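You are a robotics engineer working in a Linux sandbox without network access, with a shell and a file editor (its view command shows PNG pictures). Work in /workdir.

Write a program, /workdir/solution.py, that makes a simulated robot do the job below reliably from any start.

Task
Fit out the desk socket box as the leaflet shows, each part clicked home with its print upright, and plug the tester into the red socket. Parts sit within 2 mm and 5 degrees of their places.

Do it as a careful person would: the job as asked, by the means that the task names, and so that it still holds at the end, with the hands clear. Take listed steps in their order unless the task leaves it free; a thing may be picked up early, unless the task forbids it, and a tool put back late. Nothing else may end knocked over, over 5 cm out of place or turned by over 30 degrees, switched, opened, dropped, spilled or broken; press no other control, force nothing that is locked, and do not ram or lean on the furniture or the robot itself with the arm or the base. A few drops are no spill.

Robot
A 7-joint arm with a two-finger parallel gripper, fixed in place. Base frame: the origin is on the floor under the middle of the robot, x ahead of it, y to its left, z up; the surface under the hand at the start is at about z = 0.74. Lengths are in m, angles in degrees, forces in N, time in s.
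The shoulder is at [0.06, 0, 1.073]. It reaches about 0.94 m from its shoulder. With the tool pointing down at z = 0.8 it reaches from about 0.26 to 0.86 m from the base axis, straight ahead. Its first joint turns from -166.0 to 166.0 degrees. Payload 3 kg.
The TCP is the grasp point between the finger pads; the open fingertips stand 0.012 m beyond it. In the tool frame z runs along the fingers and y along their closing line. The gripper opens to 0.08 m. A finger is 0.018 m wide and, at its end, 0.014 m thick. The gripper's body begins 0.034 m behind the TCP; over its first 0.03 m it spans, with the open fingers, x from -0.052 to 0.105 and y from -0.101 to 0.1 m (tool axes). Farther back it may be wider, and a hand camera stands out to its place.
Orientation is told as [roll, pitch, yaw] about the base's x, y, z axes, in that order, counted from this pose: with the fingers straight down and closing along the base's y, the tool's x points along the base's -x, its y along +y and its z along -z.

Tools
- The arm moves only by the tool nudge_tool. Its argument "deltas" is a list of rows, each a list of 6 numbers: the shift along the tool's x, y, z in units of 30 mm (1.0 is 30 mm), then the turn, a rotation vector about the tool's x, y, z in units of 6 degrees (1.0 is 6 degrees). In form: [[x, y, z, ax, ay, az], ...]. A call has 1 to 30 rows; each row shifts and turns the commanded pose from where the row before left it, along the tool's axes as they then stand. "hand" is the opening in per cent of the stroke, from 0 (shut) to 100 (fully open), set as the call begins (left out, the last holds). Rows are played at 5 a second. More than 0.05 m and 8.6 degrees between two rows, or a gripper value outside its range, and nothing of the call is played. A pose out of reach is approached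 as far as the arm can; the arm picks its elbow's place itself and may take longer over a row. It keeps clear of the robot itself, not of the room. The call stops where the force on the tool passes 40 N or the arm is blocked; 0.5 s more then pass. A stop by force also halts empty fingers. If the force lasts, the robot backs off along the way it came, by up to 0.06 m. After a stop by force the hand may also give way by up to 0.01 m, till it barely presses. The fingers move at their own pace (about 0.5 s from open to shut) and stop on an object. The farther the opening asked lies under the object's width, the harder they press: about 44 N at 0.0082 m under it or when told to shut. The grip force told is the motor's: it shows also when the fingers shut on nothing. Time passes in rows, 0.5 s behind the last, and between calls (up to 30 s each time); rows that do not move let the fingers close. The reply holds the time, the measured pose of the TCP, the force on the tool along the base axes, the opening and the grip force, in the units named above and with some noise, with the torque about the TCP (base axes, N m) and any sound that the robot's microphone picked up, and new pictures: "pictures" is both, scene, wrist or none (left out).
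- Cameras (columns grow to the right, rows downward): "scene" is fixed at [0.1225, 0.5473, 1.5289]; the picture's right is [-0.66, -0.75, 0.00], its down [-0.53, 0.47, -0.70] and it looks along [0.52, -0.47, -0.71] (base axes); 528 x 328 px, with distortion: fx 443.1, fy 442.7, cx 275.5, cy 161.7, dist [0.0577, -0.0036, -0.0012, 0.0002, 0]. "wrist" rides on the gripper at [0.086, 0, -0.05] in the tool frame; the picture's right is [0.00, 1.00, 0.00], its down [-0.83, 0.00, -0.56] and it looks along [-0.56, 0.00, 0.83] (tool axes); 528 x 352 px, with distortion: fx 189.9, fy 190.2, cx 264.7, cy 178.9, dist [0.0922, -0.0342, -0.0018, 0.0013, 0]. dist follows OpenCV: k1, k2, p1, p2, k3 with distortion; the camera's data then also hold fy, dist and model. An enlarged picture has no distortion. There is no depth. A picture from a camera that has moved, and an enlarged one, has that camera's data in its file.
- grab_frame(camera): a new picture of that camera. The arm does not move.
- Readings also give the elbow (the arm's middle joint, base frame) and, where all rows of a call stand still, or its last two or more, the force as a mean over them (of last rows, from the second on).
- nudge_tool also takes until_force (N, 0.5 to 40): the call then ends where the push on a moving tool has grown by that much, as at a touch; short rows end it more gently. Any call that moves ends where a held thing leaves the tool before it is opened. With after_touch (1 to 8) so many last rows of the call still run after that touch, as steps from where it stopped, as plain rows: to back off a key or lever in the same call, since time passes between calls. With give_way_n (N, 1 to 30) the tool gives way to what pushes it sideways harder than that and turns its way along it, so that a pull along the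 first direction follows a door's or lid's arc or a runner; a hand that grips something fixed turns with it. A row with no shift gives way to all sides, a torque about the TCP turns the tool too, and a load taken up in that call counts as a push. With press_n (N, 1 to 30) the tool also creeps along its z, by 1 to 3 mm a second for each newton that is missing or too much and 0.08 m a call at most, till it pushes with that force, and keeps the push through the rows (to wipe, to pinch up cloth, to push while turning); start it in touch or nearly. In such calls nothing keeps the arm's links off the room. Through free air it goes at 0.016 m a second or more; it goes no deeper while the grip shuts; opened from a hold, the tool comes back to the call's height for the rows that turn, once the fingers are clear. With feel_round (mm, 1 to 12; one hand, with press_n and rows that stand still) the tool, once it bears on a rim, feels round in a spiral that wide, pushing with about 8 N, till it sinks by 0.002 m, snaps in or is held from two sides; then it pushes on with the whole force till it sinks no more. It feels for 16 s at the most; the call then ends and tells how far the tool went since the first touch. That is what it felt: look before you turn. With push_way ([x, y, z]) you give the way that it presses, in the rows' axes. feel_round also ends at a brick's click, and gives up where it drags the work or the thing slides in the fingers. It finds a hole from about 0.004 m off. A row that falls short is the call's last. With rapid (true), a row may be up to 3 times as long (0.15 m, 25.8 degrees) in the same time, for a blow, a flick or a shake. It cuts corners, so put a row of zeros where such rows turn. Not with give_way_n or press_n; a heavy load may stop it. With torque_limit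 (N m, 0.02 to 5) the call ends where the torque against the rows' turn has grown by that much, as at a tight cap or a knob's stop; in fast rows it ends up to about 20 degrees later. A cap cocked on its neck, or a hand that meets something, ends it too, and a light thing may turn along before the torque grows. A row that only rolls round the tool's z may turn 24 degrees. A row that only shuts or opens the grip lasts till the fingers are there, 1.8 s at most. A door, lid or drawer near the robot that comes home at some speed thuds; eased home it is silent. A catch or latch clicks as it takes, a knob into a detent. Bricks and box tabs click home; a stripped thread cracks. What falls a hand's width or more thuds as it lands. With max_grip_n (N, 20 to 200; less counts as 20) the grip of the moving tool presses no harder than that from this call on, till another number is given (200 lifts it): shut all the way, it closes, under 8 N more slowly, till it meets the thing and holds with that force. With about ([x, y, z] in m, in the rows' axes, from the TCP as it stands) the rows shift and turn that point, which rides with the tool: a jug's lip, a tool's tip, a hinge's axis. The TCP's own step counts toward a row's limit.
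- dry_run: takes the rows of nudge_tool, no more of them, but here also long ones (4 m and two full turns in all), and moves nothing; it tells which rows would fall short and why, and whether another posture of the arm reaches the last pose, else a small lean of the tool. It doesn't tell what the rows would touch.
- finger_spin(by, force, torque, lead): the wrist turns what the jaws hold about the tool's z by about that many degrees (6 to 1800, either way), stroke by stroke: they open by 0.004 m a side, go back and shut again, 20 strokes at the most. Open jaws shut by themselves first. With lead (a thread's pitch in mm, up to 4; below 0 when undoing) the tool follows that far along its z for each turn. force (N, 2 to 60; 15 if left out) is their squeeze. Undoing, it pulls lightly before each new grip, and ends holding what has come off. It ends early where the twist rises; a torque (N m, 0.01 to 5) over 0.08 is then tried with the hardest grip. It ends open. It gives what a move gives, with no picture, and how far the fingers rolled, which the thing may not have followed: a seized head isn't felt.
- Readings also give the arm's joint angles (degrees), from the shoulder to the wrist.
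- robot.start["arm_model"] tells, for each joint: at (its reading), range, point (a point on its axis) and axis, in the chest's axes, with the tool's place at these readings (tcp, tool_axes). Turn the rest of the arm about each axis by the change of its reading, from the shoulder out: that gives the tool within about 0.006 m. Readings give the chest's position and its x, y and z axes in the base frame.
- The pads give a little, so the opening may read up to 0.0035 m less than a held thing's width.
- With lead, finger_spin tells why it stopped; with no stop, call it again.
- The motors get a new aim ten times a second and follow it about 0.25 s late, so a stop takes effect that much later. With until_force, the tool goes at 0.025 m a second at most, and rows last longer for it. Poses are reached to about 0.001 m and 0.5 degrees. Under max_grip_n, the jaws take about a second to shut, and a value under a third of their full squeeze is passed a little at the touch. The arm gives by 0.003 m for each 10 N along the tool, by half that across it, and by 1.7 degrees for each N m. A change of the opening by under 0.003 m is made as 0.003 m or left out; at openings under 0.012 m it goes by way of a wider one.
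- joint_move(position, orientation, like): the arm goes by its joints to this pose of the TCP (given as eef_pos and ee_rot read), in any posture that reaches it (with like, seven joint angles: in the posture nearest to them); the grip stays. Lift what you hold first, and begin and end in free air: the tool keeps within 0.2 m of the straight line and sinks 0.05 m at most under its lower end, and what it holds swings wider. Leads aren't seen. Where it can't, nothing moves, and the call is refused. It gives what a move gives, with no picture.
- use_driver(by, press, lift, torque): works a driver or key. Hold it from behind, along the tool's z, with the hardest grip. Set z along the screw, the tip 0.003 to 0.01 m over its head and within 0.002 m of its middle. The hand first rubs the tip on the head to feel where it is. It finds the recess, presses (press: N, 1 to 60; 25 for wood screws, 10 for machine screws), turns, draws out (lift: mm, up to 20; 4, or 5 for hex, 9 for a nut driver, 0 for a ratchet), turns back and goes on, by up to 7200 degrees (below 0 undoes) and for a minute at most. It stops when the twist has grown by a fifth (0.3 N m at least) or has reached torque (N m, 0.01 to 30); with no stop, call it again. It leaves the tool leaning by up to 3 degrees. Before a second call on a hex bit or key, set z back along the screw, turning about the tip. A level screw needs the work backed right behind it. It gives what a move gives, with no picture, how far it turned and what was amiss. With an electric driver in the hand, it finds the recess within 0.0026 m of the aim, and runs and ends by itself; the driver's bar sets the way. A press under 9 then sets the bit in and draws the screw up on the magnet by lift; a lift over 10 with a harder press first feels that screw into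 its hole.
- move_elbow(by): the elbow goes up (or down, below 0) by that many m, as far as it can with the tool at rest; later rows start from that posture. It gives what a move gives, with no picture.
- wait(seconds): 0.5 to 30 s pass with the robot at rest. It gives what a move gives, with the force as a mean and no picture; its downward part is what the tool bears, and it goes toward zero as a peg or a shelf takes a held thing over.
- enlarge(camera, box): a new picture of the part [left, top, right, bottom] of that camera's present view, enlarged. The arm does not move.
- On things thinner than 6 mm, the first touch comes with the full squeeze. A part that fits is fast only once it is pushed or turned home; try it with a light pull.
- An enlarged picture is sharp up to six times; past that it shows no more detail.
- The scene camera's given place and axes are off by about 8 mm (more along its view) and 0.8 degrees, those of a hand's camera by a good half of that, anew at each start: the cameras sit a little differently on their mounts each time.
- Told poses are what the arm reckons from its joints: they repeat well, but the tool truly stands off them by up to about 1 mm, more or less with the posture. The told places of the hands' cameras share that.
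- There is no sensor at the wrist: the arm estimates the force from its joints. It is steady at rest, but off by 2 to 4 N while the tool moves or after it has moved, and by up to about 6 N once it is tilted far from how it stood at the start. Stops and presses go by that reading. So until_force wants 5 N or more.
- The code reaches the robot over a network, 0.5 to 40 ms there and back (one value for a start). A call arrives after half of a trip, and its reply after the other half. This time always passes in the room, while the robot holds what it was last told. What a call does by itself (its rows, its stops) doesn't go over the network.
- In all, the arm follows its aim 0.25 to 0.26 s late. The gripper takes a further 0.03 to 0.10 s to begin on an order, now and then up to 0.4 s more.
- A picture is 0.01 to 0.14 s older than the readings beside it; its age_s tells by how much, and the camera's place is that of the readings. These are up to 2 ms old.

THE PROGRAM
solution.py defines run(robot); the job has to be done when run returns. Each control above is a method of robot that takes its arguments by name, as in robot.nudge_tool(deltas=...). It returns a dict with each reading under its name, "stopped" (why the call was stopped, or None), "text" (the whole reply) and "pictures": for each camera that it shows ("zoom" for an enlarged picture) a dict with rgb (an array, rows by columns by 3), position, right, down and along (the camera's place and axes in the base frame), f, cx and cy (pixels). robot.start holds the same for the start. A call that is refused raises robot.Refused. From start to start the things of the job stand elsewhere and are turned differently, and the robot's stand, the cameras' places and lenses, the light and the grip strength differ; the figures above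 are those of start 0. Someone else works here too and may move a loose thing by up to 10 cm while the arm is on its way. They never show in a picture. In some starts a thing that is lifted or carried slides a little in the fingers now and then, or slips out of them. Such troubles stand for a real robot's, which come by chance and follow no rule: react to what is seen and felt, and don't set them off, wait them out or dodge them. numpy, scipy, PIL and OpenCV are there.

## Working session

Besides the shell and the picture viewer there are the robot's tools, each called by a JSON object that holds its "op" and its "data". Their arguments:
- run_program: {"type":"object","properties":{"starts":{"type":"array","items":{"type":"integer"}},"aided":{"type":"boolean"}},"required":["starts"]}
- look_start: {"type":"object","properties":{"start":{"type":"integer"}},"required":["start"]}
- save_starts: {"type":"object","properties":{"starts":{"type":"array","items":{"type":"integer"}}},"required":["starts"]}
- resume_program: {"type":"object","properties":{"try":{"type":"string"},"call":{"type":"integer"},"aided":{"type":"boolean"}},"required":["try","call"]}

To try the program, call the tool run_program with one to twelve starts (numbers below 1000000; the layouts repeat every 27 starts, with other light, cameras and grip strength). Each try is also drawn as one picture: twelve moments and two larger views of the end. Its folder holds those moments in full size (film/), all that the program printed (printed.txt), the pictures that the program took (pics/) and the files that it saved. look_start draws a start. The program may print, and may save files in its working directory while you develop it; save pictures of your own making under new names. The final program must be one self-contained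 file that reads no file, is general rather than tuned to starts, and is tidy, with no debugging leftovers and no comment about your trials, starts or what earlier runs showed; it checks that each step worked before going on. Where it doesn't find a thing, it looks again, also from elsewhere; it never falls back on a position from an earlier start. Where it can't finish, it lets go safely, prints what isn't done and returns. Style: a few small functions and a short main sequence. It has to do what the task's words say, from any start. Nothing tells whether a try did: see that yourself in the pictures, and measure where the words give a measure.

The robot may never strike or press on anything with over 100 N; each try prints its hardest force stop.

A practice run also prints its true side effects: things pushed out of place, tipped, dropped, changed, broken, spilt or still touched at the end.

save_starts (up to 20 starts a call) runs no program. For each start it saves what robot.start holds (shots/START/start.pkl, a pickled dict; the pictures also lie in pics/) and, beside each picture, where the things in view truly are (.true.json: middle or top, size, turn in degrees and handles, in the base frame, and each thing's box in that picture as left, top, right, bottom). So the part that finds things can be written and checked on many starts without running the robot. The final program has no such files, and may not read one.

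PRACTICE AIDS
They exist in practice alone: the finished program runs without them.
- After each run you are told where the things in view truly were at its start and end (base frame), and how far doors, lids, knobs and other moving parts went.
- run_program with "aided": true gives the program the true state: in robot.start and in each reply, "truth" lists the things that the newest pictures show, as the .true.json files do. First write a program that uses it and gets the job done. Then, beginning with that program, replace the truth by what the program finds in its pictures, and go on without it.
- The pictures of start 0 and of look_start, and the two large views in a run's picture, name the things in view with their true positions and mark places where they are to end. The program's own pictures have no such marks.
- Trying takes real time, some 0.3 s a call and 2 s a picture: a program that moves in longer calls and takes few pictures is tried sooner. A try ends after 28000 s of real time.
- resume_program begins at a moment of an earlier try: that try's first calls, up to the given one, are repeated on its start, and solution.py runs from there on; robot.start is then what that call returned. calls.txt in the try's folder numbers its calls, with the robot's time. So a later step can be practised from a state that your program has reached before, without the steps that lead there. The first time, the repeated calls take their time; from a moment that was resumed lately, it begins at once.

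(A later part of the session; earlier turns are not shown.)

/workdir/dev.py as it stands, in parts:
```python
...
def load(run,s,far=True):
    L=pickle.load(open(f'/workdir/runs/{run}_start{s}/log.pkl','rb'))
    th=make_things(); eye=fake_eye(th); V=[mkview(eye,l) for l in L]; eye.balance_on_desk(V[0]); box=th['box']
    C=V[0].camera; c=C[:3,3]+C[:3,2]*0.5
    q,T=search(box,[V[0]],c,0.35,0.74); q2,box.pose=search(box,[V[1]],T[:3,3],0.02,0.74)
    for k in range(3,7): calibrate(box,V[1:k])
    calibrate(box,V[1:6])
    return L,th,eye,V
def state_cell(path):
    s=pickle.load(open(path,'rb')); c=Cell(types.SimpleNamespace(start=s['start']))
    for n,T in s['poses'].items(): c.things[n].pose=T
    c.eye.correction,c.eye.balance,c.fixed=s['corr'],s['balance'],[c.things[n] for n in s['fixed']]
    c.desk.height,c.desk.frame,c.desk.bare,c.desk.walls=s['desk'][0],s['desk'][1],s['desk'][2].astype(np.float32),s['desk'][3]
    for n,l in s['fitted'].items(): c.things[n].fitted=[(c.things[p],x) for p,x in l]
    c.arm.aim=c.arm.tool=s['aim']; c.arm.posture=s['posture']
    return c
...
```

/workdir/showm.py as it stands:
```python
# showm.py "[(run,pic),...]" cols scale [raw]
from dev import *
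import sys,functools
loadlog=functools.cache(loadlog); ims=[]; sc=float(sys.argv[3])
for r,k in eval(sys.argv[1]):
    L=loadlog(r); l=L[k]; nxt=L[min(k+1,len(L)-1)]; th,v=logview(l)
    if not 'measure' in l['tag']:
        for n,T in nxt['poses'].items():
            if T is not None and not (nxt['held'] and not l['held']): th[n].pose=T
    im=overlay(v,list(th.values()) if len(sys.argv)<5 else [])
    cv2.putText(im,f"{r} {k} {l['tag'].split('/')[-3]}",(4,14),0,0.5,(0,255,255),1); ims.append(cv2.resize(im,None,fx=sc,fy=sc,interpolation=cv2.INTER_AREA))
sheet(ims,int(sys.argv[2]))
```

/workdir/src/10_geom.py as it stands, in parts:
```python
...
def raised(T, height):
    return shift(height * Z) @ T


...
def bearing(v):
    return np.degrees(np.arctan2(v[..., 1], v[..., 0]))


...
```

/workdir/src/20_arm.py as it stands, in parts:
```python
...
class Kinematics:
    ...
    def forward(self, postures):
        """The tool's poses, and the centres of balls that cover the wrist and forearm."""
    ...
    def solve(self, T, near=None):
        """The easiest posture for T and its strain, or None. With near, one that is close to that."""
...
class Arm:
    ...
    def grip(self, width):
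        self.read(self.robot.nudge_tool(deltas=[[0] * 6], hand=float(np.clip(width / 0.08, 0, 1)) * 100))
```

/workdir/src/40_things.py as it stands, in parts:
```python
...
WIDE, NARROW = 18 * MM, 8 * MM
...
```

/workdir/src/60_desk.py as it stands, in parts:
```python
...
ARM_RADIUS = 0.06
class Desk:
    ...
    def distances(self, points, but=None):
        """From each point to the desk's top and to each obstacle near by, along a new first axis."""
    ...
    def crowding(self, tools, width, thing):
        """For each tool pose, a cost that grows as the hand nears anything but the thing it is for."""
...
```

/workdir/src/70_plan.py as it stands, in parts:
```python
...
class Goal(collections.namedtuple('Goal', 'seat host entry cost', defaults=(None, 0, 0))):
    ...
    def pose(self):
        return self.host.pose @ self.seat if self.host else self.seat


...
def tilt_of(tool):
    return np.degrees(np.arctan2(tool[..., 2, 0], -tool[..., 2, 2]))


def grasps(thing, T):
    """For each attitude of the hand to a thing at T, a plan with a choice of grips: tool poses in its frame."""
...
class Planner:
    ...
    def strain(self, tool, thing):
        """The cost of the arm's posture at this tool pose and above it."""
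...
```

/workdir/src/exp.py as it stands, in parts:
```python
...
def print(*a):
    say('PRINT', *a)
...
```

```bash
cd /workdir && cat src/90_job.py src/exp.py; cat sm.sh tr.sh build.sh; cat dev.py
```

```text
# ---------------------------------------------------------------- taking and fitting parts

Seat = collections.namedtuple('Seat', 'host place entry')
SEATS = {name: Seat('box', (BAYS[name][0], 0, 13), 28) for name in ('red', 'white', 'data', 'charger', 'switch')}
SEATS.update({name: Seat('data', (*hole, 18), 18.2) for name, hole in JACK_HOLES.items()})
SEATS.update(bezel=Seat('box', (0, 0, 26), 14), tester=Seat('red', (0, 0, 39.3), PIN_LENGTH))
HOVER = 12 * MM
PUSHES = ((13 * MM, 30), (24 * MM, 36))


def close_up(cell, thing):
    return cell.eye.look(thing.outline(thing.pose, 0.008))


def measure(thing, view, leeway):
    """The quality and pose of a thing, from a picture of where it should be."""
    start = slide(thing, thing.pose, [view], 3 * MM)
    return best_of(thing, [refine(thing, thing.pose, [view], leeway, start=start)], [view])


def check_place(cell, thing):
    """Take a thing's exact place, unless it is hidden. A loose thing has to be where it was."""
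    view, loose = close_up(cell, thing), thing in cell.loose()
    if in_sight(thing, view):
        leeway = slack([5, 5, 1], [0.3, 0.3, 5]) if loose else slack([2, 2, 1], [0.1, 0.1, 0.3 if thing.long else 1])
        score, T = measure(thing, view, leeway)
        if loose and score < DOUBTFUL:
            thing.lose()
            raise Setback(f'the {thing.name} is not where it was')
        thing.pose = T


def check_hold(cell):
    """Measure how the held thing sits between the fingers. It can slide and turn along the pads only."""
    thing, tool = cell.held, cell.arm.tool
    thing.pose, axes = tool @ inverse(cell.grip), tool[:3, :3]
    views = [close_up(cell, thing)]

    def fitted(angles, play):
        starts = [slide(thing, tool @ turn(Y, angle) @ inverse(cell.grip), views, 8 * MM, axes.T[::2]) for angle in angles]
        leeway = slack([5, 0.5, 5], [0.5, play, 0.5], axes)
        return best_of(thing, [refine(thing, T, views, leeway) for T in starts + [thing.pose]], views)

    score, T = fitted([0], 1)
    if score < SURE:
        turned = fitted([0, -7, 7, -15, 15, -25, 25], 10)
        score, T = turned if turned[0] > score + 0.1 else (score, T)
    require(score > DOUBTFUL, f'the {thing.name} is not in the fingers as it was taken')
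    thing.pose, cell.grip = T, inverse(T) @ tool


def over(goal, grip, height):
    """The tool's pose that holds a thing so high above the rim of its goal."""
    return raised(goal.pose, goal.entry + height) @ grip


def take(cell, thing, plan):
    arm, across = cell.arm, (thing.pose @ plan.grip)[:3, 1]
    up = unit(Z - across[2] * across)
    arm.grip(plan.opening)
    travel(cell, shift(0.05 * up) @ thing.pose @ plan.grip)
    check_place(cell, thing)
    tool = thing.pose @ plan.grip
    arm.settle(shift(0.04 * up) @ tool)
    if not arm.sink(0.04, 8, 4 * MM, up):
        require(gap(arm.tool, tool)[0] < 2.5 * MM, f'the fingers met something on the way to the {thing.name}')
        arm.glide(raised(arm.tool, 0.5 * MM))
    arm.grip(0)
    require(abs(arm.width - plan.span + MM) < 4 * MM, f'the fingers missed the {thing.name}')
    cell.held, cell.origin = thing, thing.pose
    cell.grip = plan.grip @ shift(carry(inverse(tool), arm.tool[None, :3, 3])[0] * [1, 0, 1])
    require(arm.glide(raised(arm.aim, 0.03), 0.008), f'the {thing.name} did not come up with the hand')


def let_go(cell, T=None):
    """Take the load off, open the fingers a little and rise. What they held is then expected at T."""
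    arm = cell.arm
    arm.glide(arm.tool)
    if cell.held:
        cell.held.pose, cell.held = T, None
    arm.grip(arm.width + 0.01)
    arm.glide(raised(arm.aim, 0.04), 0.01)


def line_up(cell, goal):
    """Bring the held thing over its goal by eye, and past the rim if there is one. Gives the way left to go."""
    arm = cell.arm
    for offset in np.array([(0, 0), (0, 0), (1, 0), (-1, 0), (0, 1), (0, -1)]) * 1.2 * MM:
        travel(cell, over(goal, cell.grip, HOVER))
        check_hold(cell)
        if goal.host in cell.loose():
            check_place(cell, goal.host)
        arm.settle(shift([*offset, 0]) @ over(goal, cell.grip, 2.5 * MM))
        if not goal.entry or arm.sink(8.5 * MM, 6):
            return arm.tool[2, 3] - (goal.pose @ cell.grip)[2, 3]
    raise Setback(f'the {cell.held.name} does not go into the {goal.host.name}')


def set_down(cell, goal):
    arm = cell.arm
    arm.sink(line_up(cell, goal) + 7 * MM, 5)
    require(abs(arm.tool[2, 3] - (goal.pose @ cell.grip)[2, 3]) < 4.5 * MM, f'the {cell.held.name} finds no footing')
    let_go(cell, goal.pose)


def push_home(cell, goal):
    """Push the held part into its host, harder if need be, and let go. True if it was heard to click."""
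    arm, way = cell.arm, line_up(cell, goal)
    for overshoot, force in PUSHES:
        arm.sounds.clear()
        arm.sink(way + overshoot, force)
        clicked, way = any('snap' in sound or 'click' in sound for sound in arm.sounds), 0
        if clicked:
            break
        arm.glide(arm.tool)
    let_go(cell, goal.pose)
    return clicked


def looks_home(cell, thing, homes):
    """Whether the part is seen in its place with its print upright. If not, its pose is what was seen."""
    view = close_up(cell, thing)
    score, T = right_way_round(thing, measure(thing, view, slack([3, 3, 5], [3, 3, 3]))[1], [view])
    home = score > DOUBTFUL and any(np.less(gap(T, goal.pose), (2.5 * MM, 5)).all() for goal in homes)
    thing.pose = thing.pose if home else T
    return home


def recover(cell):
    """After a setback, get the hand free. What it still holds goes back to where it came from."""
    arm = cell.arm
    for _ in range(3):
        if cell.held:
            arm.grip(0)
            cell.held.pose = arm.tool @ inverse(cell.grip)
            if arm.width < 5 * MM:
                cell.held.lose()
                cell.held = None
        with setbacks_told():
            if cell.held and gap(cell.held.pose, cell.origin)[0] > 2 * MM:
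                travel(cell, raised(cell.origin @ cell.grip, 0.025))
                arm.sink(0.04, 5)
            return let_go(cell, cell.origin)
    arm.sink(arm.tool[2, 3] - cell.desk.height, 5)
    let_go(cell)


def move_on(cell, thing, homes):
    """Take the part one stage further: aside, onto the block, or over its home. Gives that goal."""
    block = cell.things['block']
    if block.pose is None:
        locate(cell, block)
    locate(cell, thing)
    plan = cell.planner.next_move(thing, homes, block)
    if plan.goal.entry:
        # Seen from where the hand will bring the part, the small errors of arm and camera cancel.
        travel(cell, over(plan.goal, plan.grip, HOVER))
        check_place(cell, plan.goal.host)
    take(cell, thing, plan)
    return plan.goal


def fit(cell, name):
    """Bring one part from where it lies to its place."""
    thing, seat, pushes = cell.things[name], SEATS[name], 0
    host, place = cell.things[seat.host], np.array(seat.place) * MM
    homes = [Goal(shift(place) @ turn(Z, yaw), host, seat.entry * MM) for yaw in (0, 180)[:1 + thing.dark_foot]]
    for _ in range(16):
        with setbacks_told():
            goal = move_on(cell, thing, homes)
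            if goal.host is not host:
                set_down(cell, goal)
                continue
            heard, seen_home, pushes = push_home(cell, goal), looks_home(cell, thing, homes), pushes + 1
            require(heard and seen_home or pushes > 1 and (heard or seen_home), f'the {thing.name} is not home')
            host.fitted.append((thing, place))
            cell.fixed.append(thing)
            return
        recover(cell)
    raise Setback(f'the {thing.name} could not be fitted')


def run(robot):
    cell = Cell(robot)
    measure_box(cell, find_box(cell))
    survey(cell, NEAR_BOX)
    for name in SEATS:
        fit(cell, name)


# ======== dev harness
import pickle, sys, time, traceback, os
LOG, OUT, CALLS, TRUTH = [], [], [0], {}
_NAMES = {'white socket module': 'white', 'red socket module': 'red', 'switch module': 'switch', 'charger module': 'charger', 'data module': 'data', 'yellow network jack': 'yellow', 'blue network jack': 'blue', 'socket box bezel': 'bezel', 'socket tester': 'tester'}
CELL = [None]
def say(*a):
    OUT.append(__import__('re').sub(r' +', ' ', f'[{CALLS[0]}] ' + ' '.join(str(x) for x in a)).replace('[ ', '[').replace(' ]', ']'))
def _stack():
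    f, names = sys._getframe(2), []
    while f and f.f_code.co_name != 'run':
        if not f.f_code.co_name.startswith(('_', '<')): names.append(f.f_code.co_name)
        f = f.f_back
    return '/'.join(names[::-1])
class _Robot:
    def __init__(self, robot, start):
        self._r, self.start, self.Refused = robot, start, robot.Refused
    def __getattr__(self, name):
        def _call(**kw):
            CALLS[0] += 1
            try: r = getattr(self._r, name)(**kw)
            except self.Refused as e:
                CALLS[0] -= 1; say('REFUSED', name, np.round(CELL[0].arm.posture), CELL[0].arm.tool[:3, 3].round(3), {k: np.round(v, 3) for k, v in kw.items()}, str(e)[:60]); raise
            for t in r.get('truth') or []:
                TRUTH[_NAMES.get(t['name'], t['name'])] = t
            c = CELL[0]
            if name == 'enlarge':
                p = dict(r['pictures']['zoom']); p['rgb'] = cv2.imencode('.png', p['rgb'])[1]
                LOG.append(dict(call=CALLS[0], tag=_stack().replace('close_up/', ''), pic=p, tool=c.arm.tool, w=c.arm.width, truth=r.get('truth'), corr=c.eye.correction.copy(), balance=c.eye.balance, poses={n: t.pose for n, t in c.things.items()}, held=c.held and c.held.name, grip=c.grip, walls=c.desk.walls, height=c.desk.height, fitted={n: [(_key(p), x) for p, x in t.fitted] for n, t in c.things.items()}))
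                say('  pic', len(LOG) - 1, _stack().replace('close_up/', '').split('/')[-3])
            else:
                T = told_pose(r); e = step_between(c.arm.aim, T) if name == 'nudge_tool' else np.zeros(6)
                say('   ', _stack().replace('fit/', '').replace('/glide', ''), 't%.0f' % r['time_s'], (T[:3, 3] * 1000).round(1), 'err', (e[:3] * 1000).round(1), np.degrees(e[3:]).round(2), 'F', np.round(r['force'], 1), 'w%.1f' % (r['grip_width'] * 1000), r.get('heard') or '', (r['stopped'] or '')[:60])
            return r
        return _call
def _err(name, T=None):
    c = CELL[0]; th = __import__('copy').copy(c.things[name])
    if T is not None: th.pose = T
    if th.pose is None: return f'{name}:None'
    if name not in TRUTH: return f'{name}:{(th.pose[:3, 3] * 1000).round(1)}'
    t = TRUTH[name]; mid = carry(th.pose, ((th.corners.min(0) + th.corners.max(0)) / 2)[None])[0]
    return f"{name}: d{((mid - t['centre']) * 1000).round(1)} tilt {np.degrees(np.arccos(np.clip(th.pose[2, 2], -1, 1))):.1f}/{t['tilt']} yaw {bearing(th.pose[:3, 0]):.1f}/{t['yaw']} z {t['centre'][2]}"
def _key(thing): return [n for n, t in CELL[0].things.items() if t is thing][0]
def _wrap(name, after):
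    f = globals()[name]
    def _g(*a, **k):
        t = time.process_time(); r = f(*a, **k); say(name, after(r, *a), '(%.1fs)' % (time.process_time() - t)); return r
    globals()[name] = _g
def _state(label):
    c = CELL[0]
    pickle.dump(dict(call=CALLS[0], poses={n: t.pose for n, t in c.things.items()}, corr=c.eye.correction, balance=c.eye.balance, desk=(c.desk.height, c.desk.frame, c.desk.bare.astype(np.float16), c.desk.walls), fitted={n: [(_key(p), x) for p, x in t.fitted] for n, t in c.things.items()}, fixed=[_key(t) for t in c.fixed], aim=c.arm.aim, posture=c.arm.posture, start=START[0]), open(f'state_{label}.pkl', 'wb'))
START, _Q = [None], [0]
_quality = quality
def quality(*a):
    _Q[0] = _quality(*a); return _Q[0]
_wrap('measure_box', lambda r, c, v: f"{_err('box')} yaw {bearing(c.things['box'].pose[:3, 0]):.2f} corr {(step_between(np.eye(4), c.eye.correction) * 1000).round(1)}")
_wrap('find_loose', lambda r, c, things, *a: ' | '.join(_err(_key(t)) for t in things))
_wrap('inspect', lambda r, c, t: _err(_key(t)) + ' q%.2f' % _quality.__call__(t, t.pose, [VIEW[0]]))
_wrap('looks_home', lambda r, c, t, *a: f'{r} ' + _err(_key(t)))
_wrap('measure', lambda r, t, *a: _err(_key(t), r[1]) + ' q%.2f' % r[0] + f' moved {(step_between(t.pose, r[1])[:3] * 1000).round(1)}')
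_wrap('hunt', lambda r, c, t, *a: _err(_key(t)))
_wrap('tumbled', lambda r, t, *a: _err(_key(t), r[1]) + ' q%.2f' % r[0])
_wrap('check_hold', lambda r, c: _err(_key(c.held)) + f' grip {(c.grip[:3, 3] * 1000).round(1)} q{_quality(c.held, c.held.pose, [VIEW[0]]):.2f}')
VIEW = [None]
_enl = Eye.enlarge
def _enlarge(self, *a):
    VIEW[0] = _enl(self, *a); return VIEW[0]
Eye.enlarge = _enlarge
_next = Planner.next_move
def _next_move(self, thing, *a):
    t = time.process_time(); p = _next(self, thing, *a); A, B = thing.pose @ p.grip, p.goal.pose @ p.grip
    say('plan', thing.name, 'cost %.1f' % p.cost, 'grip', (p.grip[:3, 3] * 1000).round(1), 'span %.0f' % (p.span * 1000), 'tilts %.0f %.0f' % (tilt_of(A), tilt_of(B)), 'goal', p.goal.pose[:3, 3].round(3), '(%.1fs)' % (time.process_time() - t)); return p
Planner.next_move = _next_move
_print = print
def print(*a):
    say('PRINT', *a)
_fit = fit
def fit(cell, name):
    if cell.things[name] in cell.fixed: return
    _state(name); say('==== fit', name)
    if name == os.environ.get('X', STOP): raise SystemExit
    return _fit(cell, name)
_Cell, _run = Cell, run
RESUME, STOP = None, None
def Cell(robot):
    c = CELL[0] = _Cell(robot)
    if RESUME:
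        s = RESUME
        for n, T in s['poses'].items(): c.things[n].pose = T
        c.eye.correction, c.eye.balance, c.fixed = s['corr'], s['balance'], [c.things[n] for n in s['fixed']]
        c.desk.height, c.desk.frame, c.desk.bare, c.desk.walls = s['desk'][0], s['desk'][1], s['desk'][2].astype(np.float32), s['desk'][3]
        for n, l in s['fitted'].items(): c.things[n].fitted = [(c.things[p], x) for p, x in l]
        c.arm.read(robot._r.start); c.arm.aim = s['aim']; CALLS[0] = s['call']
        globals().update(find_box=lambda c: None, measure_box=lambda c, v: None)
        real = survey
        def _skip(*a): globals()['survey'] = real
        globals()['survey'] = _skip
    return c
def run(robot):
    global RESUME
    np.set_printoptions(precision=4, suppress=True, linewidth=200)
    if robot.start['time_s'] > 1: RESUME = pickle.load(open('/workdir/resume.pkl', 'rb'))
    START[0] = RESUME['start'] if RESUME else dict(robot.start)
    t0 = time.time()
    try:
        _run(_Robot(robot, START[0]))
    except SystemExit:
        pass
    except Exception:
        say(traceback.format_exc()); _print(traceback.format_exc()[-70:])
    finally:
        say('real %.0f cpu %.0f' % (time.time() - t0, time.process_time()))
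        pickle.dump(LOG, open('log.pkl', 'wb')); open('trace.txt', 'w').write('\n'.join(OUT) + '\n')
#!/bin/bash
# sm.sh NNN : setbacks and endings of a batch
for d in /workdir/runs/$1_start*; do echo "--- $(basename $d) picks $(grep -c ' plan ' $d/trace.txt) 2nd-push $(grep -c 'push_home t' $d/trace.txt) refused $(grep -c REFUSED $d/trace.txt) $(tail -1 $d/trace.txt)"; grep -hE "PRINT|Error|^Setback|[a-z]\.Setback" $d/trace.txt | sed -E 's/PRINT (Setback: )?//; s/; the commanded pose.*//; s/the arm was stopped: (stopped in row [0-9]+: )?//' | cut -c1-90 | head -${2:-12} | tr '\n' ' '; echo; done
#!/bin/bash
# tr.sh run_startK from to : compact trace between two calls
awk -v a=$2 -v b=$3 '{n=substr($1,2)+0; if(n>=a&&n<=b) print}' /workdir/runs/$1/trace.txt | grep -v "settle\|find_loose (" | sed -E 's/ err \[[^]]*\] \[[^]]*\]//; s/locate\/inspect\/next_viewpoint\/reach_any/view/; s/stopped in row [0-9]+: //; s/ \([0-9.]+s\)$//' | sed "s#move_on/##; s#travel/reach#travel#" | cut -c1-${4:-130}
#!/bin/bash
cd /workdir; cat src/[0-9][0-9]_*.py "$@" > solution.py; python3 -m py_compile solution.py && wc -l solution.py
# dev helpers: offline views from logs, overlays
import pickle, time, json, glob, types, numpy as np, cv2
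src=''.join(open(f).read() for f in sorted(glob.glob('/workdir/src/[0-9][0-9]_*.py')))
exec(compile(src,'sol','exec'))
np.set_printoptions(precision=3,suppress=True,linewidth=200)
def fake_eye(things):
    e=Eye.__new__(Eye); e.desk=Desk(things.values()); e.correction=np.eye(4); e.balance=np.ones(3,np.float32); e.arm=types.SimpleNamespace(tool=np.eye(4),width=0.08); return e
def mkview(eye,l):
    eye.arm.tool=l['tool'] if 'tool' in l else pose(l['R'],l['p']); eye.arm.width=l.get('w',0.08); return View(eye,l['pic'])
def overlay(view,things,scale=1,poses=None):
    im=np.ascontiguousarray(np.clip(view.image,0,255).astype(np.uint8)[:352,:,::-1])
    im=cv2.resize(im,None,fx=scale,fy=scale,interpolation=cv2.INTER_CUBIC)
    for k,t in enumerate(things):
        T=t.pose if poses is None else poses[k]
        if T is None: continue
        e=Edges(view,t,T,np.zeros(3))
        if not len(e.model): continue
        s=e.support(T)
        for p,o in zip(view.project(carry(T,e.model[:,0])),s):
            cv2.circle(im,tuple(np.int32(((p+0.5)*scale-0.5)*16)),12,(255,0,255) if o>0.5 else (255,255,0),-1,cv2.LINE_AA,4)
    out=np.zeros((int(352*scale),int(528*scale),3),np.uint8); out[:im.shape[0],:im.shape[1]]=im[:out.shape[0],:out.shape[1]]
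    return out
def sheet(ims,cols,out='/workdir/tmp/m.png'):
    ims=list(ims)
    while len(ims)%cols: ims.append(ims[0]*0)
    cv2.imwrite(out,np.vstack([np.hstack(ims[k:k+cols]) for k in range(0,len(ims),cols)]))
NAMES={'white socket module':'white','red socket module':'red','switch module':'switch','charger module':'charger','data module':'data','yellow network jack':'yellow','blue network jack':'blue','socket box bezel':'bezel','socket tester':'tester'}
def truth_pose(th,t):
    n=NAMES[t['name']]; T=shift(t['centre'])@turn(Z,t['yaw'])
    if t['tilt']>45: T=T@(turn(X,90)@shift([0,0,0.0095]) if n=='tester' else turn(Y,-90))
    if n=='switch': T=T@shift([0,0,-0.001])
    return n,T
def load(run,s,far=True):
    L=pickle.load(open(f'/workdir/runs/{run}_start{s}/log.pkl','rb'))
    th=make_things(); eye=fake_eye(th); V=[mkview(eye,l) for l in L]; eye.balance_on_desk(V[0]); box=th['box']
    C=V[0].camera; c=C[:3,3]+C[:3,2]*0.5
    q,T=search(box,[V[0]],c,0.35,0.74); q2,box.pose=search(box,[V[1]],T[:3,3],0.02,0.74)
    for k in range(3,7): calibrate(box,V[1:k])
    calibrate(box,V[1:6])
    return L,th,eye,V
def state_cell(path):
    s=pickle.load(open(path,'rb')); c=Cell(types.SimpleNamespace(start=s['start']))
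    for n,T in s['poses'].items(): c.things[n].pose=T
    c.eye.correction,c.eye.balance,c.fixed=s['corr'],s['balance'],[c.things[n] for n in s['fixed']]
    c.desk.height,c.desk.frame,c.desk.bare,c.desk.walls=s['desk'][0],s['desk'][1],s['desk'][2].astype(np.float32),s['desk'][3]
    for n,l in s['fitted'].items(): c.things[n].fitted=[(c.things[p],x) for p,x in l]
    c.arm.aim=c.arm.tool=s['aim']; c.arm.posture=s['posture']
    return c
def loadlog(d):
    L=pickle.load(open(f'/workdir/runs/{d}/log.pkl','rb'))
    for l in L: l['pic']['rgb']=cv2.imdecode(l['pic']['rgb'],1)
    return L
def logview(l,th=None):
    th=th or make_things(); eye=fake_eye(th); eye.correction=l['corr']; eye.balance=l['balance']
    for n,T in l['poses'].items(): th[n].pose=T
    for n,ls in l.get('fitted',{}).items(): th[n].fitted=[(th[p],x) for p,x in ls]
    eye.desk.walls=l.get('walls',[]); eye.desk.height=l.get('height',0.74)
    return th,mkview(eye,l)
```

```bash
cd /workdir && grep -n "==== fit" runs/017_start5/trace.txt; awk '/==== fit tester/{f=1} f' runs/017_start5/trace.txt | grep -E "pic|inspect|plan|check_hold|looks_home|measure" | cut -c1-170; cat show.py; cat t14.py
```

```text
20:[17] ==== fit red
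71:[58] ==== fit white
110:[88] ==== fit data
148:[117] ==== fit charger
221:[175] ==== fit switch
363:[290] ==== fit yellow
473:[379] ==== fit blue
575:[461] ==== fit bezel
614:[491] ==== fit tester
[492] move_on/locate/inspect/next_viewpoint/reach_any/reach/swing t610 [585.7 237.8 881.] err [0. 0. 0.] [0. 0. 0.] F [-0.1 2.2 0.6] w67.3 
[493] pic 100 recheck
[494] pic 101 inspect
[494] inspect tester: d[1.3 -1.1 -0.8] tilt 90.1/90 yaw 3.7/3.0 z 0.757 q0.80 (0.5s)
[494] plan tester cost 2.3 grip [0. 17. 4.5] span 38 tilts -40 51 goal [0.736 0.148 0.783] (0.9s)
[497] pic 102 check_place
[497] measure block:[735.8 147.7 751.3] q0.95 moved [-0.2 -0.5 -0.8] (0.0s)
[502] pic 103 check_place
[511] pic 104 check_hold
[511] check_hold tester: d[0.3 -1. -0.2] tilt 0.9/1 yaw 135.9/136.0 z 0.803 grip [0.6 15.9 5.4] q0.69 (0.1s)
[512] pic 105 check_place
[519] move_on/locate/inspect/next_viewpoint/reach_any/reach/straight t648 [723.3 136.6 838.3] err [-0.5 -0.2 -0.7] [0.05 0.04 -0.02] F [-1.8 1.1 -0.2] w47.5 
[520] move_on/locate/inspect/next_viewpoint/reach_any/reach/swing t651 [722.6 136.8 907.] err [0. 0. 0.] [0. 0. 0.] F [-1.1 0.7 0.6] w47.5 
[521] pic 106 recheck
[522] pic 107 inspect
[522] inspect tester: d[1.9 -0.4 -0.6] tilt 0.6/0 yaw 135.5/135.0 z 0.774 q0.76 (0.5s)
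[522] plan tester cost 0.0 grip [0. 0. 13.5] span 34 tilts 0 0 goal [0.581 0.43 0.812] (0.6s)
[524] pic 108 check_place
[524] measure red: d[1.2 -0.5 -0.7] tilt 0.1/0 yaw 135.2/-45.0 z 0.773 q0.92 moved [0.2 0.2 0.1] (0.0s)
[527] pic 109 check_place
[538] pic 110 check_hold
[538] check_hold tester: d[1.1 -0.9 -0.2] tilt 0.6/1 yaw 135.0/135.0 z 0.834 grip [-0.8 0.2 12.8] q0.71 (0.2s)
[547] pic 111 looks_home
[547] measure tester: d[1.3 -0.7 -0.9] tilt 0.4/0 yaw 135.2/135.0 z 0.803 q0.74 moved [0.2 -0.2 0.] (0.0s)
[547] looks_home True tester: d[1.1 -0.5 -0.9] tilt 0.1/0 yaw 135.2/135.0 z 0.803 (0.4s)
# show.py run_startK "[pics]" cols scale : logged pictures with the poses as they stood at the NEXT logged picture
from dev import *
import sys
L=loadlog(sys.argv[1]); ims=[]; sc=float(sys.argv[4]) if len(sys.argv)>4 else 1
for k in eval(sys.argv[2]):
    l=L[k]; nxt=L[min(k+1,len(L)-1)]; th,v=logview(l)
    if 'check_hold' in l['tag'] or 'inspect' in l['tag'] or 'recheck' in l['tag']:
        for n,T in nxt['poses'].items():
            if T is not None and not (nxt['held'] and not l['held']): th[n].pose=T
    if 'check_place' in l['tag']:
        for t in th.values():
            if t.pose is not None and t.name!=l['held'] and v.shows(t.pose[None,:3,3])[0]: t.pose=refine(t,t.pose,[v],slack([2,2,1],[.1,.1,1]))
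    im=overlay(v,[t for t in th.values()] if len(sys.argv)<6 else [])
    cv2.putText(im,f"{k} {l['tag'].split('/')[-3]}",(4,14),0,0.5,(0,255,255),1); ims.append(cv2.resize(im,None,fx=sc,fy=sc,interpolation=cv2.INTER_AREA))
sheet(ims,int(sys.argv[3]))
# attitude decisions on logged inspect pictures
from dev import *
import sys
bad=n=0; marg=collections.defaultdict(list); fails=[]
for r in sys.argv[1:]:
    L=loadlog(r); first={}
    for l in L:
        for t in l['truth'] or []:
            if t['name'] in NAMES: first.setdefault(t['name'],t)
    for k,l in enumerate(L[:-1]):
        if not l['tag'].endswith('inspect/look/enlarge'): continue
        th,v=logview(l)
        for t in l['truth']:
            if t['name'] not in NAMES or t['tilt'] not in (0,90): continue
            if t['tilt']==90 and (abs(t['yaw']-first[t['name']]['yaw'])>1 or first[t['name']]['tilt']!=90): continue
            name,P=truth_pose(th,t); thing=th[name]
            if name=='tester' and t['tilt']==0: P=P@shift([0,0,0.0095])
            if thing.pose is None or gap(P,thing.pose)[0]>0.006 or abs(v.project(P[None,:3,3])[0]/v.size-0.5).max()>0.1: continue
            T0=refine(thing,slide(thing,thing.pose,[v],6*MM),[v],FLAT)
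            fits=[best_of(thing,[refine(thing,thing.resting(T0@Q,thing.foot(T0)),[v],FLAT,4*MM)],[v]) for Q in thing.lookalikes]
            keys=np.array([q*(1+0.7*print_match(thing,T,[v])) for q,T in fits])
            vis=P[:3,2]@unit(v.camera[:3,3]-P[:3,3]-P[:3,2]*thing.half[2])
            if vis>0.35: ok=np.array([T[:3,2]@P[:3,2]>0.9 and (abs(T[:3,0]@P[:3,0]) if thing.dark_foot else T[:3,0]@P[:3,0])>0.9 for q,T in fits])
            else: ok=np.array([T[:3,2]@unit(v.camera[:3,3]-T[:3,3]-T[:3,2]*thing.half[2])<0.35 for q,T in fits])
            if ok.all() or not ok.any(): continue
            m=keys[ok].max()-keys[~ok].max(); marg[name,t['tilt'],vis>0.35].append(m)
            if m<0.03: fails.append((r,k,name,round(m,3),round(vis,2)))
for k,a in sorted(marg.items()): print(k,np.sort(a).round(2)[:12],len(a))
print(fails)
```

```bash
cd /workdir && python3 showm.py "[('017_start5',100),('017_start5',101),('017_start5',107),('017_start5',111)]" 2 1 raw
```

```text
(no output)
```

View /workdir/tmp/m.png

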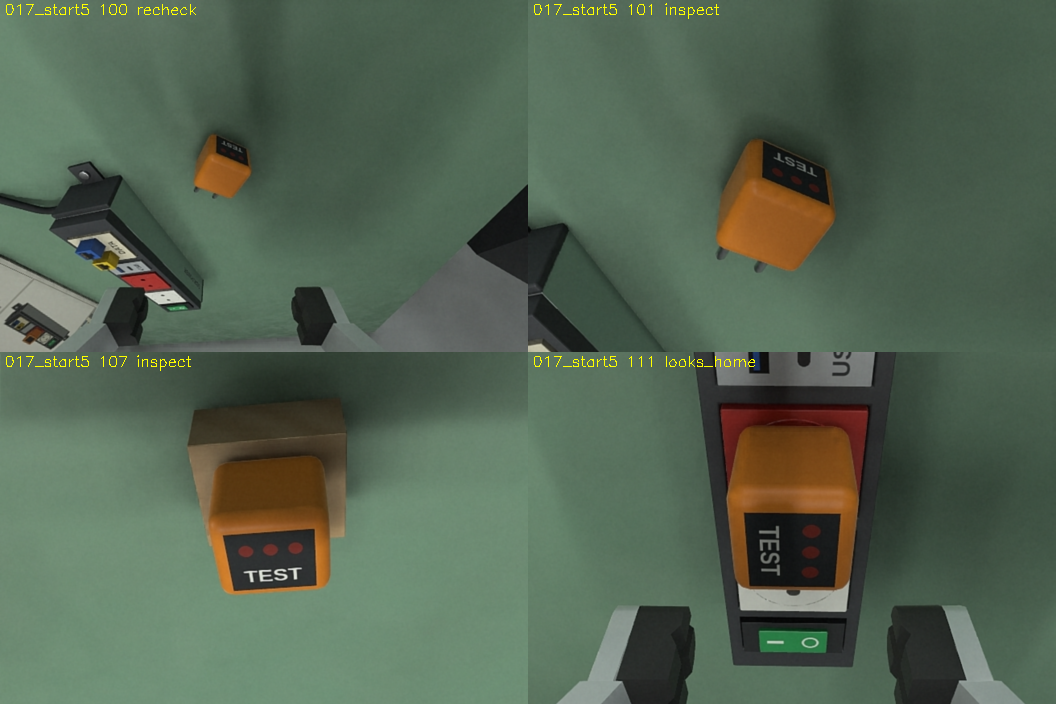

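```bash
cd /workdir && cat src/x1.py; grep -h REFUSED runs/01[67]_start*/trace.txt | sed -E 's/^\[[0-9]+\] REFUSED joint_move //; s/array//g; s/.position.: //; s/.orientation.: //; s/.like.: //; s/\.[0-9]{3}([],])/\1/g' | cut -c1-200 | awk '!s[substr($0,index($0,"{"))]++' | head -30; ls runs/017_start9 runs/017_start9/film | head -40
```

```text
def push_home(cell, goal):
    arm = cell.arm; rng = np.random.default_rng(1); out = []
    travel(cell, over(goal, cell.grip, HOVER)); check_hold(cell)
    for k in range(14):
        a = rng.uniform(0, 6.28); r = (0, 0, 0.8, 1.2, 1.5, 1.8, 2.2)[k % 7]; yaw = rng.uniform(-0.4, 0.4)
        arm.glide(over(goal, cell.grip, HOVER), 0.005)
        if k % 3 == 0: check_hold(cell)
        T = moved(over(goal, cell.grip, 2.5 * MM), np.r_[r * MM * np.cos(a), r * MM * np.sin(a), 0, 0, 0, np.radians(yaw)])
        arm.settle(T); rim = over(goal, cell.grip, 0)[2, 3]; s = f'r{r} y{yaw:.1f}'
        if not arm.sink(8.5 * MM, 6):
            s += f' z{(arm.tool[2, 3] - rim) * 1000:.1f}'; z0 = arm.tool[2, 3]
            for radius in (1, 1.8, 2.6):
                arm.wiggle(raised(T, z0 - T[2, 3] - 4.5 * MM), radius * MM)
                s += f' >{(arm.tool[2, 3] - z0) * 1000:.1f}'
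                if arm.tool[2, 3] < z0 - 2.3 * MM: break
        s += f' at{((inverse(goal.pose) @ arm.tool @ inverse(cell.grip))[:2, 3] * 1000).round(1)}'
        arm.glide(arm.tool); arm.glide(raised(arm.aim, 0.012), 0.003); out.append(s)
    _print(' | '.join(out)); raise SystemExit
[-6. 15. 7. 139. 60. 45. 38.] [0.515 0.09 0] {([0, -0, 0]), ([0, -50, 90]), ([-30, 32, -0, 107, 42.33 , 76, -146.])} it found no way there; nothing moved
[17. -65. 49. 169. 48. 77. -150.] [0.17 0.241 0] {([0, 0, 0]), ([-0. , 5. , -24.39]), ([14, -89, 58, 168, 62, 98, 49.])} it found no way there; nothing moved
[51. -2. 20. 134. 1. 48. -185.] [0.221 0.473 0] {([0, 0, 0]), ([0. , 0. , -64.39]), ([-24, -75, 78, 127, 71, 90, 91.])} it found no way there; nothing moved
[100. -2. -22. 134. -1. 48. 103.] [0.169 0.488 0] {([0.08 , 0, 0]), ([0. , -5. , -24.39]), ([37, -71.21 , 55.72 , 168, 48, 76, 73.])} it found no way there; nothing moved
[58. -2. 28. 134. 1. 48. 109.] [0.097 0.498 0] {([0, 0, 0]), ([-0. , 15. , -24.39]), ([-0, -86, 55, 168, 63, 104, 34.])} it found no way there; nothing moved
[89. -2. -21. 134. -1. 48. 94.] [0.243 0.465 0] {([0, 0, 0]), ([0. , 5. , -9.39]), ([14, -88, 57, 168, 61, 99, 34.])} it found no way there; nothing moved
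[101. 34. 5. 86. -3. 61. -73.] [-0.126 0.682 0] {([-0, 0, 0]), ([-0, -0, -7]), ([130, 50, -30, 84, 28, 52.65 , 100.])} it found no way there; nothing moved
[101. 34. 5. 86. -3. 61. -73.] [-0.126 0.682 0] {([-0, 0, 0]), ([-0, -0, -7]), ([132, 47, -32, 84, 28, 55, 100.])} it found no way there; nothing moved
[101. 34. 5. 86. -3. 61. -73.] [-0.126 0.682 0] {([-0, 0, 0]), ([-0, -0, -7]), ([130, 42, -30, 84, 23, 59, 103.])} it found no way there; nothing moved
[105. 33. 5. 87. -3. 60. 71.] [-0.168 0.665 0] {([-0, 0, 0]), ([-0, -0, -7]), ([130, 50, -29, 84, 28, 52, 100.])} it found no way there; nothing moved
[105. 33. 5. 87. -3. 60. 71.] [-0.168 0.665 0] {([-0, 0, 0]), ([-0, -0, -7]), ([132, 47, -32.8 , 85, 28, 55, 100.])} it found no way there; nothing moved
[105. 33. 5. 87. -3. 60. 71.] [-0.168 0.665 0] {([-0, 0, 0]), ([-0, -0, -7]), ([130, 42, -30.13 , 84, 23, 59, 103.])} it found no way there; nothing moved
[105. 33. 5. 88. -3. 60. 71.] [-0.167 0.664 0] {([-0, 0, 0]), ([-0, 0, -8.04]), ([130, 50, -30, 84.88 , 29, 52, 100.])} it found no way there; nothing moved
[105. 33. 5. 88. -3. 60. 71.] [-0.167 0.664 0] {([-0, 0, 0]), ([-0, 0, -8.04]), ([132, 47, -32, 85, 28, 55, 100.])} it found no way there; nothing moved
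[105. 33. 5. 88. -3. 60. 71.] [-0.167 0.664 0] {([-0, 0, 0]), ([-0, 0, -8.04]), ([130, 42, -30.16 , 84, 23, 59, 103.])} it found no way there; nothing moved
[105. 33. 5. 87. -3. 60. 71.] [-0.167 0.664 0] {([-0, 0, 0]), ([-0, 0, -7]), ([130, 50, -29, 84.89 , 28, 52, 100.])} it found no way there; nothing moved
[105. 33. 5. 87. -3. 60. 71.] [-0.167 0.664 0] {([-0, 0, 0]), ([-0, 0, -7]), ([132, 47, -32, 85, 28, 55.84 , 100.])} it found no way there; nothing moved
[105. 33. 5. 87. -3. 60. 71.] [-0.167 0.664 0] {([-0, 0, 0]), ([-0, 0, -7]), ([130, 42, -30, 84, 23, 59, 103.])} it found no way there; nothing moved
[105. 33. 5. 88. -3. 60. 70.] [-0.168 0.664 0] {([-0, 0, 0]), ([-0, 0, -8]), ([130, 50, -29, 84, 28, 52, 100.])} it found no way there; nothing moved
[105. 33. 5. 88. -3. 60. 70.] [-0.168 0.664 0] {([-0, 0, 0]), ([-0, 0, -8]), ([132, 47, -32, 85, 28.95 , 55, 100.])} it found no way there; nothing moved
[105. 33. 5. 88. -3. 60. 70.] [-0.168 0.664 0] {([-0, 0, 0]), ([-0, 0, -8]), ([130, 42, -30, 84, 23, 59, 103.])} it found no way there; nothing moved
[105. 33. 4. 87. -3. 60. 71.] [-0.167 0.664 0] {([-0, 0.68 , 0]), ([-0.14 , 0, -8.]), ([130, 50, -29, 84, 28, 52, 100.])} it found no way there; nothing moved
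[105. 33. 4. 87. -3. 60. 71.] [-0.167 0.664 0] {([-0, 0.68 , 0]), ([-0.14 , 0, -8.]), ([132, 47, -32, 85.19 , 28, 55, 100.])} it found no way there; nothing moved
[105. 33. 4. 87. -3. 60. 71.] [-0.167 0.664 0] {([-0, 0.68 , 0]), ([-0.14 , 0, -8.]), ([130, 42, -29, 84, 23. , 59, 103.])} it found no way there; nothing moved
[105. 33. 5. 87. -3. 60. 70.] [-0.168 0.664 0] {([-0, 0, 0]), ([-0, 0, -8]), ([130, 50, -29, 84.8 , 28, 52, 100.])} it found no way there; nothing moved
[105. 33. 5. 87. -3. 60. 70.] [-0.168 0.664 0] {([-0, 0, 0]), ([-0, 0, -8]), ([132, 47, -32, 85, 28, 55.9 , 100.])} it found no way there; nothing moved
[105. 33. 5. 87. -3. 60. 70.] [-0.168 0.664 0] {([-0, 0, 0]), ([-0, 0, -8]), ([130, 42.17 , -29, 84, 23, 59, 103.])} it found no way there; nothing moved
[105. 33. 5. 87. -3. 60. 71.] [-0.167 0.664 0] {([-0, 0, 0]), ([-0, 0, -8]), ([132, 47.62 , -32.58 , 85, 28, 55, 100.])} it found no way there; nothing moved
[105. 33. 5. 87. -3. 60. 71.] [-0.167 0.664 0] {([-0, 0, 0]), ([-0, 0, -8]), ([130, 42, -29, 84, 23, 59, 103.])} it found no way there; nothing moved
[105. 33. 5. 87. -3. 60. 71.] [-0.167 0.664 0] {([-0, 0, 0]), ([-0, 0, -8]), ([132, 47, -32, 85, 28, 55, 100.])} it found no way there; nothing moved
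runs/017_start9:
calls.txt
film
film.png
log.pkl
pics
printed.txt
solution.py
state_bezel.pkl
state_blue.pkl
state_charger.pkl
state_data.pkl
state_red.pkl
state_switch.pkl
state_white.pkl
state_yellow.pkl
trace.txt

runs/017_start9/film:
00_0s.png
01_51s.png
02_76s.png
03_110s.png
04_138s.png
05_194s.png
06_253s.png
07_347s.png
08_430s.png
09_597s.png
10_698s.png
11_794s.png
```

View /workdir/runs/017_start9/film/10_698s.png

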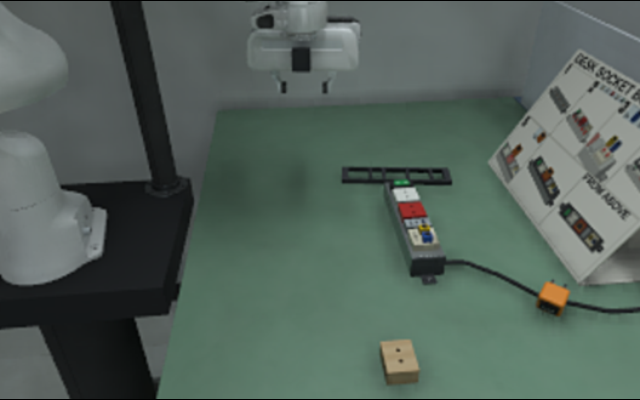

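```bash
cd /workdir && python3 - <<'E'
import pickle,glob,numpy as np
np.set_printoptions(precision=3,suppress=True,linewidth=200)
for d in sorted(glob.glob('shots/*'),key=lambda s:int(s.split('/')[1]))[:20]:
    s=pickle.load(open(d+'/start.pkl','rb'))
    print(d.split('/')[1], np.array(s['pictures']['scene']['position']), np.array(s['chest position']), np.array(s['chest axes'])[0], np.array(s['joint angles']))
print(s['arm_model'])
E
```

```text
0 [0.122 0.547 1.529] [-0.     0.     1.073] [1. 0. 0.] [ -7.  -34.   -1.3 147.5  -0.8  66.5  -7.7]
1 [ 0.4   -0.47   1.486] [-0.    -0.     1.073] [1. 0. 0.] [ 36.9 -18.4   1.9 139.9   0.7  58.6  38.4]
2 [ 0.057 -0.418  1.392] [-0.    -0.     1.073] [1. 0. 0.] [ 50.   -3.8   0.3 125.5   0.   58.3  50.3]
3 [ 0.888 -0.081  1.379] [-0.     0.     1.073] [1. 0. 0.] [ 24.8  -6.3   0.2 135.5   0.   50.7  25. ]
4 [-0.111  0.734  1.642] [0.    0.    1.073] [1. 0. 0.] [  6.   -8.2   0.1 129.    0.   59.1   6. ]
5 [-0.069  0.486  1.549] [0.    0.    1.073] [1. 0. 0.] [ 13.6 -15.1   0.6 146.8   0.2  48.3  14. ]
6 [0.802 0.047 1.471] [0.    0.    1.073] [ 1. -0.  0.] [ 81.8  -7.2  29.6 128.3   4.2  58.  109. ]
7 [ 0.215 -0.712  1.47 ] [-0.     0.     1.073] [1. 0. 0.] [ 34.6 -11.6   0.3 132.3   0.   59.3  34.9]
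8 [ 0.184 -0.79   1.57 ] [ 0.    -0.     1.073] [1. 0. 0.] [ -1.9 -22.1  -1.7 145.8  -0.8  56.3  -3. ]
9 [0.828 0.441 1.341] [-0.     0.     1.073] [1. 0. 0.] [ 76.7 -18.8  31.1 146.   12.5  50.8  98.7]
10 [ 0.58  -0.121  1.519] [-0.    -0.     1.073] [1. 0. 0.] [ 61.4 -14.9   0.7 138.7   0.3  56.3  62. ]
11 [ 0.179 -0.126  1.437] [0.    0.    1.073] [1. 0. 0.] [ 64.2 -25.5  37.3 143.7  17.9  58.3  89.1]
12 [ 0.057 -0.293  1.469] [0.    0.    1.073] [1. 0. 0.] [ 32.3 -18.5   0.1 150.7   0.   47.9  32.4]
13 [ 0.309 -0.547  1.464] [-0.    -0.     1.073] [1. 0. 0.] [ 23.2 -33.2   1.8 148.3   1.1  64.9  24.2]
14 [ 0.496 -0.375  1.723] [0.    0.    1.073] [1. 0. 0.] [ 77.  -30.    5.4 146.1   3.   63.7  80.4]
15 [0.427 0.203 1.834] [ 0.    -0.     1.073] [1. 0. 0.] [  0.3  -9.8  -1.7 140.5  -0.3  49.3  -1. ]
16 [0.132 0.5   1.535] [-0.     0.     1.073] [1. 0. 0.] [-45.3 -23.3  -1.3 155.   -0.6  48.4 -46. ]
17 [ 0.846 -0.227  1.737] [-0.     0.     1.073] [1. 0. 0.] [ 48.6 -12.2   0.3 139.3   0.1  52.8  48.8]
18 [ 0.655 -0.269  1.506] [ 0.    -0.     1.073] [1. 0. 0.] [ 65.3 -24.1  27.8 143.6  12.8  58.6  84.1]
19 [-0.12   0.665  1.563] [0.    0.    1.073] [1. 0. 0.] [ 65.4 -29.9   1.3 152.    0.8  57.9  66.1]
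{'at': [65.37, -29.89, 1.35, 152.04, 0.8, 57.87, 66.09], 'range': [[-164.0, 164.0], [-99.0, 99.0], [-164.0, 164.0], [6.0, 174.0], [-164.0, 164.0], [-33.0, 179.0], [-209.0, 119.0]], 'point': [[0.06, 0.0, 0.0], [0.06, 0.0, 0.0], [-0.0056, -0.1432, 0.274], [0.0224, -0.0773, 0.3151], [0.1708, 0.2605, 0.1805], [0.1708, 0.2605, 0.1805], [0.2064, 0.3409, 0.0735]], 'axis': [[0.0, 0.0, 1.0], [-0.909, 0.4168, 0.0], [-0.2077, -0.453, 0.867], [-0.9173, 0.3981, -0.0117], [0.3428, 0.7741, -0.5322], [-0.9144, 0.4049, 0.0001], [-0.0002, -0.0004, -1.0]], 'slides': [False, False, False, False, False, False, False], 'tcp': [0.2063, 0.3409, -0.0265], 'tool_axes': [[-1.0, -0.0004, 0.0002], [-0.0004, 1.0, -0.0004], [-0.0002, -0.0004, -1.0]]}
```

```bash
cd /workdir && python3 - <<'E'
from dev import *
s=pickle.load(open('shots/9/start.pkl','rb')); p=s['pictures']['scene']; print(p['rgb'].shape)
k=p['rgb'].shape[1]/640
for uv in [(167,187),(150,187),(186,187)]:
    d=np.array(p['along'])+np.array(p['right'])*(uv[0]*k-p['cx'])/p['f']+np.array(p['down'])*(uv[1]*k-p['cy'])/p['f']
    o=np.array(p['position']); print(o+d*(0.75-o[2])/d[2])
E
sed -n 1,40p t16.py; cat t7.py | head -40
```

```text
(328, 528, 3)
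[-0.16   0.174  0.75 ]
[-0.164  0.137  0.75 ]
[-0.156  0.215  0.75 ]
from dev import *
c=state_cell('runs/017_start3/state_yellow.pkl'); t=c.things['yellow']; print(t.pose, c.kinematics.shoulder, inverse(c.desk.frame)@t.pose[:,3])
for pick in grasps(t,t.pose):
    tot=pick.cost+c.desk.crowding(t.pose@pick.grip,pick.span+NARROW,t); T=t.pose@pick.grip[tot.argmin()]
    q,s=c.kinematics.solve(T)
    if q is not None: print(round(bearing(T[:3,1])-90),round(tilt_of(T)),round(tot.min(),1),q.round(),round(s,1),c.planner.strain(T,t), c.kinematics.solve(raised(T,0.09),q)[0] is not None)
print(len(c.planner.spots(t,t.pose)), len(c.planner.picks(t,t.pose)))
from dev import *
import sys
for d in sys.argv[1:]:
    c=state_cell(d+'/state_red.pkl'); th=c.things; out=d[-7:]+': '; t0=time.time()
    L=loadlog(d.split('/')[-1])
    for l in L:
        for t in l['truth']:
            if t['name'] in NAMES:
                n,P=truth_pose(th,t)
                if P[:3,2]@th[n].pose[:3,2]<0.9 and t['tilt'] in (0,90): th[n].pose=raised(P,c.desk.height-0.74)
    for name,f in FITTINGS.items():
        thing=th[name]; host=th[f.host]; seat=shift(np.array(f.place)*MM); seats=[seat,seat@turn(Z,180)] if thing.dark_foot else [seat]
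        out+=f' {name}'
        for k in range(5):
            homes=[(0,raised(host.pose@T,f.let_go*MM)) for T in seats]
            try: p=c.planner.next_move(thing,homes,th['block'])
            except Setback as e: out+=' NOWAY'; thing.pose=host.pose@seat; break
            A,B=thing.pose@p.grip,p.goal@p.grip
            home=any(p.goal is h for _,h in homes); kind='H' if home else 'B' if np.linalg.norm(p.goal[:2,3]-th['block'].pose[:2,3])<0.01 else 'D'
            out+=f' {kind}{p.cost:.1f}({tilt_of(A):.0f},{tilt_of(B):.0f})'
            thing.pose=p.goal
            if home: thing.pose=host.pose@seat; break
    print(out,f'{time.time()-t0:.0f}s',flush=True)
```

```bash
cd /workdir && cat > t16.py <<'E'
from dev import *
c=state_cell('runs/017_start3/state_yellow.pkl'); t=c.things['yellow']; print(t.pose)
for pick in grasps(t,t.pose):
    tot=pick.cost+c.desk.crowding(t.pose@pick.grip,pick.span+NARROW,t); T=t.pose@pick.grip[tot.argmin()]
    q,s=c.kinematics.solve(T)
    if q is not None:
        a,_=c.kinematics.solve(raised(T,0.09),q); D=c.desk.distances(c.kinematics.forward(q[None])[1][0],t)
        print(round(bearing(T[:3,1])-90),round(tilt_of(T)),round(tot.min(),1),q.round(),round(s,1),c.planner.strain(T,t), None if a is None else a.round(), (D.min(1)-ARM_RADIUS))
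E
python3 t16.py; ls runs/017_start3/film
```

```text
[[-0.937  0.    -0.35   0.667]
 [ 0.35  -0.    -0.937  0.629]
 [-0.    -1.    -0.     0.748]
 [ 0.     0.     0.     1.   ]]
-110 50 5.4 [ 45.  85.   6.  38.  55.  18. 106.] 1.4 inf [ 43.  68.   8.  56.  54.  16. 106.] [0.049 0.497 0.528 0.329 0.016 0.118 0.082 0.021 0.009 0.025 0.011 0.037 0.092]
70 -40 inf [ 44.  81.   4.  47.  38.  20. -59.] 0.2 inf [ 45.  66.   2.  61.  41.  21. -59.] [0.048 0.491 0.532 0.331 0.014 0.119 0.082 0.019 0.006 0.022 0.009 0.043 0.08 ]
00_0s.png
01_38s.png
02_56s.png
03_79s.png
04_101s.png
05_131s.png
06_155s.png
07_195s.png
08_244s.png
09_305s.png
10_357s.png
11_434s.png
```

```bash
cd /workdir && grep -n "pic.*inspect" runs/017_start3/trace.txt | tail -3; python3 -c "
import cv2,glob
f=sorted(glob.glob('runs/017_start3/film/*'))
cv2.imwrite('tmp/m.png',cv2.imread(f[-1]))"
```

```text
445:[340] pic 80 inspect
454:[346] pic 82 inspect
463:[352] pic 84 inspect
```

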